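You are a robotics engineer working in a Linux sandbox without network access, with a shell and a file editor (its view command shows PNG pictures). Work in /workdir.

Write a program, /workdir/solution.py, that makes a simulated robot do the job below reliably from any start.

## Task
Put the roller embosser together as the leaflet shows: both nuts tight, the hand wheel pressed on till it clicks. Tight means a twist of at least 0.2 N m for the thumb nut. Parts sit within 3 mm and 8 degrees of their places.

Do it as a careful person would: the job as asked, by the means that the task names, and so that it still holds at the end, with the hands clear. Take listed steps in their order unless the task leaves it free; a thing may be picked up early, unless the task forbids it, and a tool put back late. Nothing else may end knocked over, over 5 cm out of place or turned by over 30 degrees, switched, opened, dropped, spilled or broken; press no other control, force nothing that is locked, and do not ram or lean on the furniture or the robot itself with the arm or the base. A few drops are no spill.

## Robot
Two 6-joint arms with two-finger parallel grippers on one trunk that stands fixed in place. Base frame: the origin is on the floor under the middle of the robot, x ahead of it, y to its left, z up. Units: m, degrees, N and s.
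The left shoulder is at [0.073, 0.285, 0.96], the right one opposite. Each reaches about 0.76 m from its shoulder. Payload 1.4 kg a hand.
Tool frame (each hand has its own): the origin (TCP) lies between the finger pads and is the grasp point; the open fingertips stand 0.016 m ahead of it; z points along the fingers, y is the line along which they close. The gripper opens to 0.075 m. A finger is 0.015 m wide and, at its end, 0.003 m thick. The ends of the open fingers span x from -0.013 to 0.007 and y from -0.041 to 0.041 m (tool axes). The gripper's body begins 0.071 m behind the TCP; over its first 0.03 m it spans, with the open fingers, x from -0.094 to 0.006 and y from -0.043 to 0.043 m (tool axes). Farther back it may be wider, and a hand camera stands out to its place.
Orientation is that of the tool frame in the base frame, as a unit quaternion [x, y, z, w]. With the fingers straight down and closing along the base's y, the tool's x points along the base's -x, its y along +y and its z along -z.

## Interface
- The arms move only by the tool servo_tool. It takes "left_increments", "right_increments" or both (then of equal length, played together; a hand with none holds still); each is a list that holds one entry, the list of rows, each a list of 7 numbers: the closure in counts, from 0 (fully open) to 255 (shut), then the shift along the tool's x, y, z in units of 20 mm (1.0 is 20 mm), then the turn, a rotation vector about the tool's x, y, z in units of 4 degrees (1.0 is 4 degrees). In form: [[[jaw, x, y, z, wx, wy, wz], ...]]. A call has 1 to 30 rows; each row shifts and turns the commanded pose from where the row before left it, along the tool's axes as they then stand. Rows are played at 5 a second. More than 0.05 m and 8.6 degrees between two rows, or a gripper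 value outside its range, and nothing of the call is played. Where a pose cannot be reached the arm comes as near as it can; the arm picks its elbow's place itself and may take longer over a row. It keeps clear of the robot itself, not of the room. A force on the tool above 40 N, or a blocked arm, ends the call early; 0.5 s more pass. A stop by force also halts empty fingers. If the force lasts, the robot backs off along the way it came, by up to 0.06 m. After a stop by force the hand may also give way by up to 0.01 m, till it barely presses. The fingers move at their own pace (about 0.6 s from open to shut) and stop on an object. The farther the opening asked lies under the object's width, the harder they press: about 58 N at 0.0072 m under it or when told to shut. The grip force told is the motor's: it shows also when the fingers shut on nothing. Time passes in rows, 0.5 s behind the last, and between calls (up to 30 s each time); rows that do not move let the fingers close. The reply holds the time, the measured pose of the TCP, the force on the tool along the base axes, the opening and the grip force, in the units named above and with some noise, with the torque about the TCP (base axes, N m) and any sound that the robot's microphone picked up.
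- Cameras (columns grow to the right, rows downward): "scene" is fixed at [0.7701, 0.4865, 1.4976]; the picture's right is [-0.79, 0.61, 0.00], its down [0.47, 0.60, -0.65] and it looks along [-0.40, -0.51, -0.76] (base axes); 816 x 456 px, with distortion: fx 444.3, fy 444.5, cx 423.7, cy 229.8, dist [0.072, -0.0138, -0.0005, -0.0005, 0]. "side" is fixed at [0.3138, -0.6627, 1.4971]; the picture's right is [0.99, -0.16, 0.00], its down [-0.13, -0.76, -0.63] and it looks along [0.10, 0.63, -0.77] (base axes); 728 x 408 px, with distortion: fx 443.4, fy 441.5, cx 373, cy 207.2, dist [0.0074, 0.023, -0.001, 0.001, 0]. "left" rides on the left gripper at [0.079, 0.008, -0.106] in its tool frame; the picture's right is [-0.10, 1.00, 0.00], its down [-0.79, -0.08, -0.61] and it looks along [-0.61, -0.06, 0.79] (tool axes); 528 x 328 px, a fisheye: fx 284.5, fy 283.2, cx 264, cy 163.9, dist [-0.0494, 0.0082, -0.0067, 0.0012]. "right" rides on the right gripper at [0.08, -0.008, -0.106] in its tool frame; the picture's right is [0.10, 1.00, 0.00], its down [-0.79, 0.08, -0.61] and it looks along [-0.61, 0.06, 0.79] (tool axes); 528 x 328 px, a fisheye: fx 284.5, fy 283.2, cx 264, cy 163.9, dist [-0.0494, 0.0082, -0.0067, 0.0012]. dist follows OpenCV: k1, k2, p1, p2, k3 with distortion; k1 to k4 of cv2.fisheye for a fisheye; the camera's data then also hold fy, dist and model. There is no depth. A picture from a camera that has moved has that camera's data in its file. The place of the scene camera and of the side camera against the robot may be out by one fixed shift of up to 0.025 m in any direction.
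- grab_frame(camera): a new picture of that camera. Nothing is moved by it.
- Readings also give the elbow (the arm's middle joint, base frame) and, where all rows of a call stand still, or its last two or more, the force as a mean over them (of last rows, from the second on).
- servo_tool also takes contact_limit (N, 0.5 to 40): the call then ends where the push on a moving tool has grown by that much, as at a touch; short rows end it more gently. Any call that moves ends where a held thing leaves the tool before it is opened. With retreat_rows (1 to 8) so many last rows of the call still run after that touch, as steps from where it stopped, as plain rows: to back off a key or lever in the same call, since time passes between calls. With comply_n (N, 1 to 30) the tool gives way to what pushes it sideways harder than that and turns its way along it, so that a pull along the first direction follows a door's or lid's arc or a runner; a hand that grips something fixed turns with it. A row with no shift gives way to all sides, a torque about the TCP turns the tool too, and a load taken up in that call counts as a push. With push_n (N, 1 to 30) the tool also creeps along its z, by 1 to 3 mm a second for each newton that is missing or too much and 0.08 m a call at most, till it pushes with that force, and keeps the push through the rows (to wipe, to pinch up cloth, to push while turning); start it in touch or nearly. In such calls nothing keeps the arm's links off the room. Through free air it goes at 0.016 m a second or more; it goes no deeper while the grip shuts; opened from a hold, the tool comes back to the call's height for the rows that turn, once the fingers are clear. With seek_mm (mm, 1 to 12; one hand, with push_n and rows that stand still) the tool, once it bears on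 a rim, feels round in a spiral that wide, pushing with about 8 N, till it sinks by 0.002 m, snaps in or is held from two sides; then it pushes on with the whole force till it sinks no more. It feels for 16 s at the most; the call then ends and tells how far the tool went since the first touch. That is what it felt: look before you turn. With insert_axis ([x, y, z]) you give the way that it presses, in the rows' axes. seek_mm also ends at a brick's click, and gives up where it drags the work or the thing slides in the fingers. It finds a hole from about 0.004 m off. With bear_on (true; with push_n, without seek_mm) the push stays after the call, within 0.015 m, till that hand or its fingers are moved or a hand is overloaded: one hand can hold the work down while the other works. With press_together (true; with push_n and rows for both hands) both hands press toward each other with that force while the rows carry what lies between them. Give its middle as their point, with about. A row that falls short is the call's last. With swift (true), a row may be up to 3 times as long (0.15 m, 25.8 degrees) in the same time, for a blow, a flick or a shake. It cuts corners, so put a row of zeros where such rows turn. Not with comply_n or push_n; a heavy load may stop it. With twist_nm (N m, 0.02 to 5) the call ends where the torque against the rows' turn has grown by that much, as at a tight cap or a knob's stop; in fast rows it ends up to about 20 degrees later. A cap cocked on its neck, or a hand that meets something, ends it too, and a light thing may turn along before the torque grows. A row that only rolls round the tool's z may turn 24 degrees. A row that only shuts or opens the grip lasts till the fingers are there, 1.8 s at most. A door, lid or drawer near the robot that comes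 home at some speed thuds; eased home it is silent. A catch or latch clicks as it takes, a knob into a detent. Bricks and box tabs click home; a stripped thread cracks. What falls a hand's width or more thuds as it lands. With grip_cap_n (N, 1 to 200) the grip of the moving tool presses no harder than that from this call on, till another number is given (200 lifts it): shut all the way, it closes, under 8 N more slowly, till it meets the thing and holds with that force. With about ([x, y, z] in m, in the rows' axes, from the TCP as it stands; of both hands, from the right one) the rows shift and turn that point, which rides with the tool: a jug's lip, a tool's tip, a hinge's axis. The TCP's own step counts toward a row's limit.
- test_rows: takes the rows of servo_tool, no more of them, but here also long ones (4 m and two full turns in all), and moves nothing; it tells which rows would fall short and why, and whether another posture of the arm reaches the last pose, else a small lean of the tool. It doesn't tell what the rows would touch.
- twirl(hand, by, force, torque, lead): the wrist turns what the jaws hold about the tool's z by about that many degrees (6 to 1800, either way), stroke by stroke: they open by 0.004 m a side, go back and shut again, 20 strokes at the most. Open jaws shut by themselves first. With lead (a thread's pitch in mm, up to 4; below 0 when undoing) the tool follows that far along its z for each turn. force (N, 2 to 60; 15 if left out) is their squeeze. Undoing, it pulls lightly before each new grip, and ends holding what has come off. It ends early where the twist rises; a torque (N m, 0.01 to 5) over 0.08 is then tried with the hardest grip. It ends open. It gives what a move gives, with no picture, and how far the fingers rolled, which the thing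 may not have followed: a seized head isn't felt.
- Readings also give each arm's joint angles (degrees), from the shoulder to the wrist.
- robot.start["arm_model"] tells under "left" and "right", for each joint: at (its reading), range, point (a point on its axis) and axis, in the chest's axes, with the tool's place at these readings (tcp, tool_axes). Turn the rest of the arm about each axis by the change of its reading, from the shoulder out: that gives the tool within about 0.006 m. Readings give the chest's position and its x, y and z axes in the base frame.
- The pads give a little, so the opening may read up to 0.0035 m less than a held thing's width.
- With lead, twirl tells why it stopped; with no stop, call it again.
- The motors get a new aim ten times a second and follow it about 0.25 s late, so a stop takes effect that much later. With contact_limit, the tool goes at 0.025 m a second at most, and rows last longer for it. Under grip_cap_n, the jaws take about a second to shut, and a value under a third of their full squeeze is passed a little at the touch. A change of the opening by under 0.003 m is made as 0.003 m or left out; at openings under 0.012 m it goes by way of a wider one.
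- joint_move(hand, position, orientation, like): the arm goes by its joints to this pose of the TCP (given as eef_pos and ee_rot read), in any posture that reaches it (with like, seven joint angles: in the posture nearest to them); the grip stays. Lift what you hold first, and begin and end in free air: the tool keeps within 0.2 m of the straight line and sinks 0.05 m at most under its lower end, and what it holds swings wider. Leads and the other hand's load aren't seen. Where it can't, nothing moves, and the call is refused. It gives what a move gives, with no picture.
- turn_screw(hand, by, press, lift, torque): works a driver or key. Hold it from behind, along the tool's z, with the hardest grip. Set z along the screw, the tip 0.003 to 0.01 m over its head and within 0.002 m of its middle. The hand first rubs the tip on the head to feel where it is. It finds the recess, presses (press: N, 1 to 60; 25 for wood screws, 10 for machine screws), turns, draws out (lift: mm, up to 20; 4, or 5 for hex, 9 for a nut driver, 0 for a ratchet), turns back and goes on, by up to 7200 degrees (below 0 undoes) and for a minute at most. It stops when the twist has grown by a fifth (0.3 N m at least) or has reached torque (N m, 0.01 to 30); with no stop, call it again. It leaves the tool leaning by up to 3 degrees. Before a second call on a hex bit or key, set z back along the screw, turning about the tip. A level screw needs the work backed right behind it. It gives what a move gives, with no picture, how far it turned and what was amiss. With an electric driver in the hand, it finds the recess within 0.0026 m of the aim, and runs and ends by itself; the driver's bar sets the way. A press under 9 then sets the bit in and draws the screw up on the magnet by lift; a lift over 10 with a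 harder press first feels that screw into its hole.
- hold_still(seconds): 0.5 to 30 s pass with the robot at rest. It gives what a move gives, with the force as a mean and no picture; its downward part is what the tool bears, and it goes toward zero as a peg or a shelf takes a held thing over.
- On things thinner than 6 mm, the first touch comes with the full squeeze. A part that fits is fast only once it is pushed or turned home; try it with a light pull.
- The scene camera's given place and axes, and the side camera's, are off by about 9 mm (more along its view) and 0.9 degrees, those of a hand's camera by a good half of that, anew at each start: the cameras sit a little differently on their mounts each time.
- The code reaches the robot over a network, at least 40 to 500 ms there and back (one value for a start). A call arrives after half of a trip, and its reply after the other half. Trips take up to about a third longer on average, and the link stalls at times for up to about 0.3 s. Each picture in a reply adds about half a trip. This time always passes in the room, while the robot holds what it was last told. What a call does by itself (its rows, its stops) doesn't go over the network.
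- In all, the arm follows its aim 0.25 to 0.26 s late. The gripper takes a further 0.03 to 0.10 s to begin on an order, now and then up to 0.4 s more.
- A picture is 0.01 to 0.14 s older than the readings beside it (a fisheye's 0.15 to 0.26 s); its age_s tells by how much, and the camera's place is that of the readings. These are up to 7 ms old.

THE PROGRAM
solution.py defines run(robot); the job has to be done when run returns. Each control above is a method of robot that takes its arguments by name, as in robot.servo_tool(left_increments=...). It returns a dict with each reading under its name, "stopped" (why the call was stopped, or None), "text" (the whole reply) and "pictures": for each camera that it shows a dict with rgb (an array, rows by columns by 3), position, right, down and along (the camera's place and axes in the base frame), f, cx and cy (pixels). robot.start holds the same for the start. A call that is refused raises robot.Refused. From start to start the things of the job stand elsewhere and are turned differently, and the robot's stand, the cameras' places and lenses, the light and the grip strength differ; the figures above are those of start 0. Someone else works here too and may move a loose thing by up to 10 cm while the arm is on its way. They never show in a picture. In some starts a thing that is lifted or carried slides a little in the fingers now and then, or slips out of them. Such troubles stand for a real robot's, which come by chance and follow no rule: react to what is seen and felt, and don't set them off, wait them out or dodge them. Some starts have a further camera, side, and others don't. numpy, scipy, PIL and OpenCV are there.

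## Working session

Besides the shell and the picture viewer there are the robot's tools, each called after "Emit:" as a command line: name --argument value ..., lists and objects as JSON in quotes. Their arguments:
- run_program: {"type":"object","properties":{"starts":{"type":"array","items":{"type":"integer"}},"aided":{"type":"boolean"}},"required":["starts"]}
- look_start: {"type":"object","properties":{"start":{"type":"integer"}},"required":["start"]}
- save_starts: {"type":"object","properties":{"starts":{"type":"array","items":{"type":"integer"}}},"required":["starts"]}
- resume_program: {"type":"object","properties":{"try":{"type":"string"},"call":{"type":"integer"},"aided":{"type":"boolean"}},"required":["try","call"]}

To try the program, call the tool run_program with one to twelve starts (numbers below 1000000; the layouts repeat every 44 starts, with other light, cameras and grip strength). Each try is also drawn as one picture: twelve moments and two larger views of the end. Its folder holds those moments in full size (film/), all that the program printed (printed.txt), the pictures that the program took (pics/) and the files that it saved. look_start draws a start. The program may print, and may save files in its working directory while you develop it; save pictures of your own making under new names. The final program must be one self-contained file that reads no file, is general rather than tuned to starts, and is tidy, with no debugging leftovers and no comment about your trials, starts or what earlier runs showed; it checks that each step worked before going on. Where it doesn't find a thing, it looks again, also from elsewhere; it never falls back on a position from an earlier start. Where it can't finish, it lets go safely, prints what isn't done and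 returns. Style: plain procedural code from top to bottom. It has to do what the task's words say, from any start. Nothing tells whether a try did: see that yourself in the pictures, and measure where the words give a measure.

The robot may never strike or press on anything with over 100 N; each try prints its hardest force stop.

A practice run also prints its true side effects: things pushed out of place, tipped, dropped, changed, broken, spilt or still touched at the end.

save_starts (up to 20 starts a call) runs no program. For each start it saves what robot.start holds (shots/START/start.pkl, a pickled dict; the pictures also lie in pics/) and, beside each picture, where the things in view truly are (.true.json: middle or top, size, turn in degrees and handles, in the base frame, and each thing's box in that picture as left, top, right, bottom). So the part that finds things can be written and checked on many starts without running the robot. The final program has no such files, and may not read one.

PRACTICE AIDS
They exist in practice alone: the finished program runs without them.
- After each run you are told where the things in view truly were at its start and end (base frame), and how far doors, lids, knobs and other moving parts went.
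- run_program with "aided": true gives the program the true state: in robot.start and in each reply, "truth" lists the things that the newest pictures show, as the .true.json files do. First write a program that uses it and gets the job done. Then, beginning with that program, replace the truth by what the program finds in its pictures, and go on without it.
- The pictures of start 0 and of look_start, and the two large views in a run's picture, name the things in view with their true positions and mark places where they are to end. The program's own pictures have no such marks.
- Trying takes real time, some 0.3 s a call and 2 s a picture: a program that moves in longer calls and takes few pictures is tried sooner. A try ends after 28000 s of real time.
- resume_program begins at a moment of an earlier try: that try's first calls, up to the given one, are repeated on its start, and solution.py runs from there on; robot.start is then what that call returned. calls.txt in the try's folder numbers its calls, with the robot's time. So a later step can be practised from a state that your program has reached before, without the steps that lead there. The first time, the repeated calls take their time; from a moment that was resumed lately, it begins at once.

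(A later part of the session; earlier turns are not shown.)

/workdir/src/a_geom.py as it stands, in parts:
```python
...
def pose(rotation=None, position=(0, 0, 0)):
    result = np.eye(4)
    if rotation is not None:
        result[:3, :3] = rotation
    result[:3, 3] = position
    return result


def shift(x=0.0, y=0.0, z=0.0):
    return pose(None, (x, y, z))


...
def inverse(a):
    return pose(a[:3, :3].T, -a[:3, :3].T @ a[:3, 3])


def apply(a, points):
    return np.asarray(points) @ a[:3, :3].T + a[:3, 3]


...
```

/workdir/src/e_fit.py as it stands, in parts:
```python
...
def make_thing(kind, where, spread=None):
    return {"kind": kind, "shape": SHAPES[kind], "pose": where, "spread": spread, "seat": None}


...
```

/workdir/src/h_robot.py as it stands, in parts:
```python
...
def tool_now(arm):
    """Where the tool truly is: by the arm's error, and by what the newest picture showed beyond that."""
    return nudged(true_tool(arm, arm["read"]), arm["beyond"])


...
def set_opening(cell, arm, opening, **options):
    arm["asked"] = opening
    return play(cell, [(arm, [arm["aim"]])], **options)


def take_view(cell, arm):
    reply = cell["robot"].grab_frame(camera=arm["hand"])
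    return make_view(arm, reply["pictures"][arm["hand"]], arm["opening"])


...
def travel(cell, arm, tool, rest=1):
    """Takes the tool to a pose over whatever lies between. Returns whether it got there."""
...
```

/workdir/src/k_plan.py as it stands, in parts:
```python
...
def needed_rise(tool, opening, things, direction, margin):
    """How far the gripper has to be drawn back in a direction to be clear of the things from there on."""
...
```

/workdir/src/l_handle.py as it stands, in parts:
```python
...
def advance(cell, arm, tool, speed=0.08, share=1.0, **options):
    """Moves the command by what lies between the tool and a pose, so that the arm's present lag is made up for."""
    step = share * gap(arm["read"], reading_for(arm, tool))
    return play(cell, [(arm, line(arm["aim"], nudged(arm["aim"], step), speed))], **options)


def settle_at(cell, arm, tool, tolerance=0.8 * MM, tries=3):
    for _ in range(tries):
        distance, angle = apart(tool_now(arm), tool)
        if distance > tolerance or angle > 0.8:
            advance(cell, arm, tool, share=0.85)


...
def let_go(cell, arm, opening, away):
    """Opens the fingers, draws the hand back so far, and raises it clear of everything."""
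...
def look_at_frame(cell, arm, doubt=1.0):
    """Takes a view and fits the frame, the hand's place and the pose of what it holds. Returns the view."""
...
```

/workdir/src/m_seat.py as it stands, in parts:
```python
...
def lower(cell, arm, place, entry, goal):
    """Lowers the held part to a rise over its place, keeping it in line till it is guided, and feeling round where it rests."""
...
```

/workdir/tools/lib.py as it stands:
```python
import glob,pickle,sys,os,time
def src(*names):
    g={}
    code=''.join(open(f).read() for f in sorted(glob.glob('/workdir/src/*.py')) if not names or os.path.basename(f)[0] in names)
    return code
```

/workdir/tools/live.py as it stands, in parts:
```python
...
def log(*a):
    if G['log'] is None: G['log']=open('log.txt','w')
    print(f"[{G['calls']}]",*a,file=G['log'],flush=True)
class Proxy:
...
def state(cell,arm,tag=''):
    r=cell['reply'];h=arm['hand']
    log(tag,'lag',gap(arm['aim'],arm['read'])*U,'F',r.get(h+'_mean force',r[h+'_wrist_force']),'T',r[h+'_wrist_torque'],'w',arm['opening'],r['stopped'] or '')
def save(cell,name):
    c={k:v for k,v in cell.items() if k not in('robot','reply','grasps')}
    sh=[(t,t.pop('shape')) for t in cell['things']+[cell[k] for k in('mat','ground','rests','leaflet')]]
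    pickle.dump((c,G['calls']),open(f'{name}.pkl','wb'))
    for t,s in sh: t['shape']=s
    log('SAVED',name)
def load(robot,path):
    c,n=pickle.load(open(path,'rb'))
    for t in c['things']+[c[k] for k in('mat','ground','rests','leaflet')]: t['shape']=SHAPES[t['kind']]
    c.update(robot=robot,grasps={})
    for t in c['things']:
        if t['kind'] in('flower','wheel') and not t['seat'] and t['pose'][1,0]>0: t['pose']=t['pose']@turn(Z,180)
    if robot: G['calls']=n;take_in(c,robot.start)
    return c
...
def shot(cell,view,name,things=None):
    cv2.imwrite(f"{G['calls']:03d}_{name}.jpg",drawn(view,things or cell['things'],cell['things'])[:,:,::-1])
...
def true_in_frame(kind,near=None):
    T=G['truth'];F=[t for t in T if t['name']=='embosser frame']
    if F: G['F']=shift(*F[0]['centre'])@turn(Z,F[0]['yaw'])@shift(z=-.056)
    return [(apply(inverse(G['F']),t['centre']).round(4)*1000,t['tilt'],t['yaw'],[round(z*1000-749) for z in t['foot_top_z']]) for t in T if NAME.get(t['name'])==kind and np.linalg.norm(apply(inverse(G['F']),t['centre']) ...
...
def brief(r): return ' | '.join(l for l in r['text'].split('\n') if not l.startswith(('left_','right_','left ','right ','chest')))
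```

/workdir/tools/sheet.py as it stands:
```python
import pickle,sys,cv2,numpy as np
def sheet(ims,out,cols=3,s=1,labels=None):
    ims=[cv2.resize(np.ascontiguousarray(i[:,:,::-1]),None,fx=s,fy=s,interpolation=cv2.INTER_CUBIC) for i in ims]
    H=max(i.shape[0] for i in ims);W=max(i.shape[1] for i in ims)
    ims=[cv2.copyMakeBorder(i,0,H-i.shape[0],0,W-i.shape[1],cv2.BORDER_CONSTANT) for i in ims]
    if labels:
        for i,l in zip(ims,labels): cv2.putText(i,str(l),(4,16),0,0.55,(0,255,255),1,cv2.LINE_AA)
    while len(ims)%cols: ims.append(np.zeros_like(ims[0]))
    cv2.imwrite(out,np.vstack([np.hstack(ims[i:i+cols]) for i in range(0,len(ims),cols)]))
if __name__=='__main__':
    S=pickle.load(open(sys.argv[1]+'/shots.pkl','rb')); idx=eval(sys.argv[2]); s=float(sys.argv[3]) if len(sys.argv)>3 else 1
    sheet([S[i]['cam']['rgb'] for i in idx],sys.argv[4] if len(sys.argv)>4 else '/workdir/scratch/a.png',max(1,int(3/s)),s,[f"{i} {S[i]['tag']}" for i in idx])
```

```bash
cd /workdir; export OMP_NUM_THREADS=1 OPENBLAS_NUM_THREADS=1; time python scratch/w2.py; ls runs/025_start32 runs/025_start32/film; tail -30 runs/025_start32/log.txt
```

```text
(1, 1, 30, np.float64(0.5)) {0: (17.1, 6.0, 50.0)}
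(1, 1, 40, np.float64(0.64)) {0: (15.3, 12.0, 52.0), 1: (18.1, 10.0, 54.0)}
(-1, 1, 60, np.float64(-0.87)) {0: (18.1, -2.0, 36.0)}
(-1, 1, 65, np.float64(-0.91)) {0: (15.8, 4.0, 44.0), 1: (18.4, 2.0, 46.0)}
(-1, -1, 20, np.float64(0.34)) {0: (13.9, 0.0, 40.0), 1: (13.2, 0.0, 36.0), 2: (15.4, -2.0, 38.0), 3: (15.2, -2.0, 36.0), 4: (17.2, -4.0, 36.0)}
(-1, -1, 30, np.float64(0.5)) {0: (8.2, 10.0, 42.0), 1: (9.3, 8.0, 42.0), 2: (10.6, 6.0, 42.0), 3: (12.2, 4.0, 42.0), 4: (13.7, 0.0, 36.0), 5: (15.0, 2.0, 44.0), 6: (16.6, -2.0, 40.0)}
(-1, -1, 40, np.float64(0.64)) {0: (8.5, 6.0, 36.0), 1: (9.1, 12.0, 44.0), 2: (10.2, 8.0, 42.0), 3: (11.5, 6.0, 42.0), 4: (13.0, 4.0, 42.0), 5: (13.2, 8.0, 46.0), 6: (14.4, 4.0, 44.0)}
(-1, -1, 50, np.float64(0.77)) {0: (8.0, 10.0, 40.0), 1: (9.1, 12.0, 44.0), 2: (10.1, 14.0, 48.0), 3: (11.1, 6.0, 40.0), 4: (12.1, 8.0, 44.0), 5: (13.2, 10.0, 48.0), 6: (14.7, 8.0, 48.0)}
(-1, -1, 55, np.float64(0.82)) {0: (8.5, 14.0, 46.0), 1: (9.7, 14.0, 48.0), 2: (10.1, 12.0, 46.0), 3: (11.1, 14.0, 50.0), 4: (12.5, 12.0, 50.0), 5: (14.0, 10.0, 50.0), 6: (15.7, 8.0, 50.0)}
(-1, -1, 60, np.float64(0.87)) {0: (14.0, 14.0, 54.0), 1: (15.1, 12.0, 54.0)}
runs/025_start32:
128_rubber.jpg
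132_rubber.jpg
152_wheel.jpg
155_wheel.jpg
163_wheel.jpg
175_end.jpg
calls.txt
film
film.png
log.txt
pics
printed.txt
solution.py
w0.pkl
w1.pkl

runs/025_start32/film:
00_167s.png
01_180s.png
02_180s.png
03_191s.png
04_201s.png
05_201s.png
06_212s.png
07_212s.png
08_224s.png
09_236s.png
10_236s.png
11_244s.png
[137]    r0.0 [-0.18  1.1   6.16 -0.01 -0.14  0.22] [-0.9, -0.9, -1.1]
[138]    r0.0 [-0.48  0.12  2.35 -0.03 -0.13  0.3 ] [-0.4, -0.8, -1.5]
[139]    r0.0 [-0.9  -0.16 -0.32 -0.01  0.18  0.18] [-4.8, 0.7, 2.7]
[141] PLAN hand wheel left cost 13 moves 1 rise 0.0
[143] hover 0.48 [0.1  0.14 0.38 0.   0.   0.25] beyond [-1.1   2.01 -0.85  0.28  0.09  0.09]
[150] [(array([10., 17., 38.]), 90, 0.0, [17, 58])] 0.0466
[152] look F0.41 P0.28/416 slip [1.48 0.01 0.68 0.   0.15 0.09] at [33.11 -1.24 -4.41  0.57 -0.21 -0.06] true []
[155] look F0.43 P0.29/350 slip [ 1.26 -0.06  0.58 -0.01 -1.03  0.38] at [22.61 -0.68 -1.36 -0.23 -1.05 -0.28] true []
[157] SAVED w0
[158]    r0.0 [20.34  0.42  0.65  0.18 -0.03  0.08] [4.0, -5.0, -1.8]
[159]    r0.0 [16.26 -0.66 -2.22 -0.04  0.22  0.08] [3.0, -2.7, -1.2]
[160]    r0.0 [13.4   0.13 -1.21  0.06  0.    0.08] [1.3, -1.5, -0.8]
[161]    r0.0 [11.67  0.69 -0.07  0.22 -0.3  -0.09] [2.5, -3.4, -0.3]
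[162]    r0.0 [10.45  1.15  0.12  0.23 -0.61 -0.1 ] [1.1, -2.3, -0.7]
[163] look F0.50 P0.43/242 slip [ 1.04  0.1   0.64 -0.   -1.77  0.16] at [11.25  1.03  0.33  0.1  -1.39 -0.  ] true [(array([11. ,  1.5, -1. ]), 91)]
[163] True [(array([115.,  19.,  37.]), 91, 158.0, [13, 62])] [(array([ 9., 18., 38.]), 90, 0.0, [17, 58])]
[163]  lag [-1.08 -5.6  -9.6  -0.63 -0.18 -0.07] F [1.1, -2.3, -0.7] T [0.0, -0.03, 0.05] w 0.0466 
[163] SAVED w1
[164] push [-1.    7.   -0.1   0.25  0.4   0.16] lag [-2.04 -2.6  -9.7  -0.38  0.23  0.09] F [2.63, -2.91, -1.05] T [-0.02, 0.03, 0.0] w 0.0466 
[165] push [-0.3  10.   -0.1   0.17 -0.    0.16] lag [-2.24 -3.6  -9.81 -0.22  0.22  0.24] F [0.59, -1.8, -0.76] T [-0.01, -0.05, -0.01] w 0.0466 
[166] [(array([104.,  19.,  37.]), 91, 154.0, [13, 62])] [(array([ 8., 18., 38.]), 90, 0.0, [17, 58])] [352. 160. 749.]
[167] push [-0.4  10.8  -0.3  -0.48 -0.49  0.01] lag [ -2.51  -6.81 -10.13  -0.7   -0.26   0.25] F [1.96, -3.78, -1.11] T [0.02, -0.01, 0.04] w 0.0466 
[168] push [-0.2  11.3  -0.4  -1.23  0.25 -0.28] lag [ -2.58 -10.31 -10.55  -1.93  -0.01  -0.02] F [0.7, -4.12, 0.34] T [0.03, -0.1, 0.02] w 0.0466 
[169] [(array([104.,  19.,  37.]), 89, -152.0, [13, 62])] [(array([ 8., 18., 38.]), 90, 0.0, [17, 58])] [352. 160. 749.]
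[170] push [-0.1  11.7   0.2  -0.89 -0.08 -0.05] lag [ -2.54 -13.91 -10.37  -2.82  -0.1   -0.08] F [0.26, -3.68, -0.37] T [0.09, -0.04, 0.04] w 0.0466 
[171] push [-0.3  12.4   0.1  -0.73 -0.08 -0.14] lag [ -2.7  -17.21 -10.29  -3.56  -0.18  -0.22] F [-1.78, -2.9, -0.75] T [0.02, -0.06, 0.05] w 0.0466 
[172] [(array([104.,  19.,  38.]), 89, -153.0, [13, 62])] [(array([ 8., 18., 38.]), 90, 0.0, [17, 59])] [352. 160. 749.]
[173] push [-0.2  12.6   0.2  -0.57  0.08 -0.06] lag [ -2.75 -21.01 -10.11  -4.13  -0.11  -0.27] F [-2.89, -2.27, -0.63] T [0.04, -0.07, 0.03] w 0.0466 
[174] push [-0.1  12.9  -0.1  -0.89 -0.24  0.03] lag [ -2.7  -24.71 -10.23  -5.02  -0.36  -0.26] F [0.98, -6.92, -0.63] T [0.04, 0.04, 0.02] w 0.0466 
[175] [(array([104.,  18.,  38.]), 89, -143.0, [13, 62])] [(array([ 8., 17., 38.]), 90, 0.0, [17, 58])] [353. 160. 749.]
real	0m37.572s
user	0m37.491s
sys	0m0.032s
```

```bash
cd /workdir; export OMP_NUM_THREADS=1 OPENBLAS_NUM_THREADS=1; cat > scratch/w4.py <<'E'
import sys; sys.path[:0]=['/workdir/tools']
from live import *
def clamp(tilt,ty,tz,side=-1,flare=-1):
    z=np.array([0,side*np.sin(np.radians(tilt)),-np.cos(np.radians(tilt))]);y=flare*X;R=np.c_[np.cross(y,z),y,z]
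    return pose(R,np.array([94,ty,tz])*MM-.016*z)
things=[make_thing('frame',np.eye(4))]+[make_thing(S['kind'],S['pose']) for S in SEATS[:3]]+[make_thing('ground',np.eye(4))]
Gd=np.stack(np.meshgrid(np.arange(-30,6),[0],np.arange(-20,16)),-1).reshape(-1,3).astype(float)
Gd=Gd[Gd[:,0]>np.interp(-Gd[:,2],-FINGER[:,0],FINGER[:,1])]*MM
for tilt in (10,20,30):
 for ty in (-2,2,6):
  for tz in (40,44,48):
    t=clamp(tilt,ty,tz,1,-1);P=apply(t,Gd);r=np.hypot(P[:,1]-.0175,P[:,2]-.038).min()*1000
    print(tilt,ty,tz,round(r,1),max([m for m in range(0,4) if needed_rise(t,.054,things,-t[:3,2],m*MM)<=0],default=-1))
E
python scratch/w4.py
```

```text
10 -2 40 13.6 3
10 -2 44 16.5 3
10 -2 48 18.9 3
10 2 40 10.8 3
10 2 44 13.3 3
10 2 48 16.0 3
10 6 40 7.8 0
10 6 44 10.4 2
10 6 48 13.6 3
20 -2 40 15.6 3
20 -2 44 17.4 3
20 -2 48 19.7 3
20 2 40 12.1 3
20 2 44 14.1 3
20 2 48 16.9 3
20 6 40 8.5 0
20 6 44 11.2 3
20 6 48 14.5 3
30 -2 40 16.6 3
30 -2 44 18.3 3
30 -2 48 20.6 3
30 2 40 12.8 3
30 2 44 15.0 3
30 2 48 17.7 3
30 6 40 9.4 1
30 6 44 12.1 3
30 6 48 15.4 3
```

```bash
cd /workdir; cat > solution.py <<'E'
import sys; sys.path.insert(0,'/workdir/tools')
from live import *
def clamp(tilt,ty,tz,side=-1,flare=-1):
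    z=np.array([0,side*np.sin(np.radians(tilt)),-np.cos(np.radians(tilt))]);y=flare*X;R=np.c_[np.cross(y,z),y,z]
    return pose(R,np.array([93,ty,tz])*MM-.016*z)
def run(robot):
    cell=load(Proxy(robot),'/workdir/runs/025_start32/w1.pkl')
    arm=[a for a in cell['arms'] if a['held']][0];t=arm['held']
    log(true_in_frame('wheel'),true_in_frame('rubber'))
    S=SEATS[-1];F=cell['frame']['pose']
    here=inverse(F)@t['pose'];place=pose(here[:3,:3],S['pose'][:3,3])
    ok=lower(cell,arm,place,.016,.001)
    let_go(cell,arm,.06,.03*Z);t['seat']=S;t['pose']=F@S['pose']
    c=clamp(20,2,45,1,-1);arm['asked']=.058
    travel(cell,arm,F@c@shift(z=-.04))
    v=look_at_frame(cell,arm);shot(cell,v,'pre');F=cell['frame']['pose']
    log(true_in_frame('wheel'),true_in_frame('rubber'))
    settle_at(cell,arm,F@c@shift(z=-.03))
    advance(cell,arm,F@c,.04);settle_at(cell,arm,F@c,1.2*MM,2);state(cell,arm)
    save(cell,'c0')
    for cap in (10,16,22,28,35,45,200):
        set_opening(cell,arm,0.0,grip_cap_n=cap);log(cap,brief(cell['reply']),cell['reply'][arm['hand']+'_finger_force']);state(cell,arm)
        v=take_view(cell,arm);log(true_in_frame('wheel'),true_in_frame('rubber'))
    shot(cell,v,'end')
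    let_go(cell,arm,.058,-.04*tool_now(arm)[:3,2])
    v=take_view(cell,arm);log(true_in_frame('wheel'),true_in_frame('rubber'))
E
```

```text
(no output)
```

Emit:
resume_program --try "025_start32" --call 163 --aided true

```text
start 32: the program ran to its end; ended at 265 s after 26 calls; force stops 0; side effects: none; picture: runs/026_start32/film.png
truly, at the start (base frame, m): embosser frame middle [0.353, 0.16, 0.805], turned -90.0 degrees; half bearing middle [0.219, -0.142, 0.756], turned -126.0 degrees; double bearing middle [0.314, 0.01, 0.764], turned -115.0 degrees; half bearing middle [0.24, -0.192, 0.756], turned -90.0 degrees; spring pad middle [0.354, -0.165, 0.755], turned -3.0 degrees; half bearing middle [0.239, -0.226, 0.756], turned 92.0 degrees; double bearing middle [0.369, -0.257, 0.755], turned -115.0 degrees; half bearing middle [0.306, -0.03, 0.756], turned -90.0 degrees; spring pad middle [0.43, -0.217, 0.755], turned 112.0 degrees; rubber roller middle [0.254, 0.39, 0.764], turned 0.0 degrees; flower roller middle [0.331, 0.4, 0.764], turned -180.0 degrees; top bridge middle [0.451, 0.424, 0.752], turned 49.0 degrees; feed plate middle [0.45, -0.12, 0.762], turned -90.0 degrees; thumb nut middle [0.287, -0.082, 0.754], turned -113.0 degrees; thumb nut middle [0.3, -0.26, 0.745], turned -12.0 degrees; hand wheel middle [0.376, -0.04, 0.773], turned -180.0 degrees
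truly, at the end (base frame, m): embosser frame middle [0.352, 0.16, 0.805], turned -90.0 degrees; half bearing middle [0.37, 0.24, 0.78], turned 90.0 degrees; double bearing middle [0.314, 0.01, 0.764], turned -115.0 degrees; half bearing middle [0.24, -0.192, 0.756], turned -90.0 degrees; spring pad middle [0.354, -0.165, 0.755], turned -3.0 degrees; half bearing middle [0.37, 0.08, 0.78], turned 90.0 degrees; double bearing middle [0.369, -0.257, 0.755], turned -115.0 degrees; half bearing middle [0.306, -0.03, 0.756], turned -90.0 degrees; spring pad middle [0.43, -0.217, 0.755], turned 112.0 degrees; rubber roller middle [0.371, 0.152, 0.787], turned 0.0 degrees; flower roller middle [0.331, 0.4, 0.764], turned -180.0 degrees; top bridge middle [0.451, 0.424, 0.752], turned 49.0 degrees; feed plate middle [0.45, -0.12, 0.762], turned -90.0 degrees; thumb nut middle [0.287, -0.082, 0.754], turned -113.0 degrees; thumb nut middle [0.3, -0.26, 0.745], turned -12.0 degrees; hand wheel middle [0.371, 0.057, 0.787], turned -180.0 degrees
```

```bash
cd /workdir; cat runs/026_start32/log.txt; ls runs/026_start32
```

```text
[163] [(array([115.,  19.,  37.]), 91, 158.0, [13, 62])] [(array([ 9., 18., 38.]), 90, 0.0, [17, 58])]
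[164]    r0.0 [-0.07  0.99  0.48  0.29 -0.34 -0.17] [0.0, -2.6, -0.7]
[168] [(array([105.,  19.,  37.]), 90, 180.0, [11, 63])] [(array([ 8., 18., 38.]), 90, 0.0, [17, 58])]
[172]  lag [-0.66 -1.15 -6.28  0.05 -0.51 -0.01] F [2.4, -1.6, -0.9] T [-0.01, -0.06, -0.03] w 0.057 
[172] SAVED c0
[173] 10 time_s: 250.3 8.2
[173]  lag [-1.06 -0.15 -7.98 -0.31 -0.28  0.06] F [0.09, -0.15, 0.04] T [-0.04, -0.02, 0.0] w 0.0363 
[174] [(array([104.,  19.,  37.]), 89, -173.0, [11, 63])] [(array([ 8., 18., 38.]), 90, 0.0, [17, 58])]
[175] 16 time_s: 252.1 12.0
[175]  lag [-1.16  0.15 -7.98 -0.18 -0.28 -0.04] F [0.0, 0.38, 0.35] T [-0.26, -0.11, -0.08] w 0.0355 
[176] [(array([103.,  19.,  37.]), 89, -168.0, [11, 63])] [(array([ 8., 18., 38.]), 90, 0.0, [17, 58])]
[177] NOTE heard: snap
[177] HEARD heard: snap
[177] 22 time_s: 253.9 | heard: snap 21.9
[177]  lag [-1.46  0.35 -7.98 -0.13 -0.16 -0.38] F [-0.69, 1.5, 0.75] T [-0.4, -0.15, -0.1] w 0.0344 
[178] [(array([103.,  19.,  38.]), 89, -166.0, [12, 64])] [(array([ 8., 18., 38.]), 90, 0.0, [17, 58])]
[179] 28 time_s: 255.8 27.6
[179]  lag [-1.46  0.35 -7.98 -0.13 -0.16 -0.38] F [0.01, 1.15, 0.2] T [-0.43, -0.12, -0.13] w 0.0344 
[180] [(array([103.,  19.,  38.]), 89, -166.0, [12, 64])] [(array([ 8., 18., 38.]), 90, 0.0, [17, 58])]
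[181] 35 time_s: 257.7 33.0
[181]  lag [-1.46  0.35 -7.98 -0.13 -0.16 -0.38] F [-0.01, 1.12, 0.09] T [-0.39, -0.08, -0.14] w 0.034 
[182] [(array([103.,  19.,  38.]), 89, -166.0, [12, 64])] [(array([ 8., 18., 38.]), 90, 0.0, [17, 58])]
[183] 45 time_s: 259.0 44.0
[183]  lag [-1.46  0.35 -7.98 -0.13 -0.16 -0.38] F [-0.03, 1.73, 0.42] T [-0.53, -0.15, -0.19] w 0.034 
[184] [(array([102.,  19.,  38.]), 89, -166.0, [12, 64])] [(array([ 8., 19., 38.]), 90, 0.0, [17, 58])]
[185] 200 time_s: 260.8 56.2
[185]  lag [-1.56  0.35 -7.98 -0.25 -0.16 -0.39] F [-0.11, 1.59, 0.66] T [-0.58, -0.15, -0.2] w 0.0337 
[186] [(array([102.,  19.,  38.]), 89, -166.0, [12, 64])] [(array([ 8., 19., 38.]), 90, 0.0, [17, 58])]
[189] [(array([103.,  19.,  38.]), 90, -180.0, [12, 64])] [(array([ 8., 19., 38.]), 90, 0.0, [17, 58])]
168_pre.jpg
186_end.jpg
c0.pkl
calls.txt
film
film.png
log.txt
pics
printed.txt
solution.py
```

```bash
cd /workdir; export OMP_NUM_THREADS=1 OPENBLAS_NUM_THREADS=1; cat > scratch/w5.py <<'E'
import cv2,json,glob,numpy as np
tiles=[]
for s in range(44):
  for f in glob.glob(f'/workdir/shots/{s}/pics/*.true.json'):
    T=json.load(open(f));T=T if isinstance(T,list) else T.get('things',T)
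    for t in T:
        if t['name']=='hand wheel' and 'box' in t:
            l,tp,r,b=t['box'];tiles.append((max(r-l,b-tp),f,t['box']))
print(len(tiles))
tiles.sort(reverse=True)
out=[]
for cam in ('left','right','side','scene'):
    row=[]
    for sz,f,(l,t,r,b) in [x for x in tiles if cam in x[1].split('/')[-1]][:7]:
        im=cv2.imread(f.replace('.true.json','.png'));c=cv2.getRectSubPix(im,(int(sz*1.2),int(sz*1.2)),((l+r)/2,(t+b)/2))
        c=(255*(c/255.)**.55).astype(np.uint8)
        row.append(cv2.resize(c,(180,180),interpolation=cv2.INTER_CUBIC))
    out.append(np.hstack(row+[row[0]*0]*(7-len(row))))
cv2.imwrite('scratch/wheel.png',np.vstack(out))
E
python scratch/w5.py || head -c 600 shots/0/pics/000_scene.true.json
```

```text
156
```

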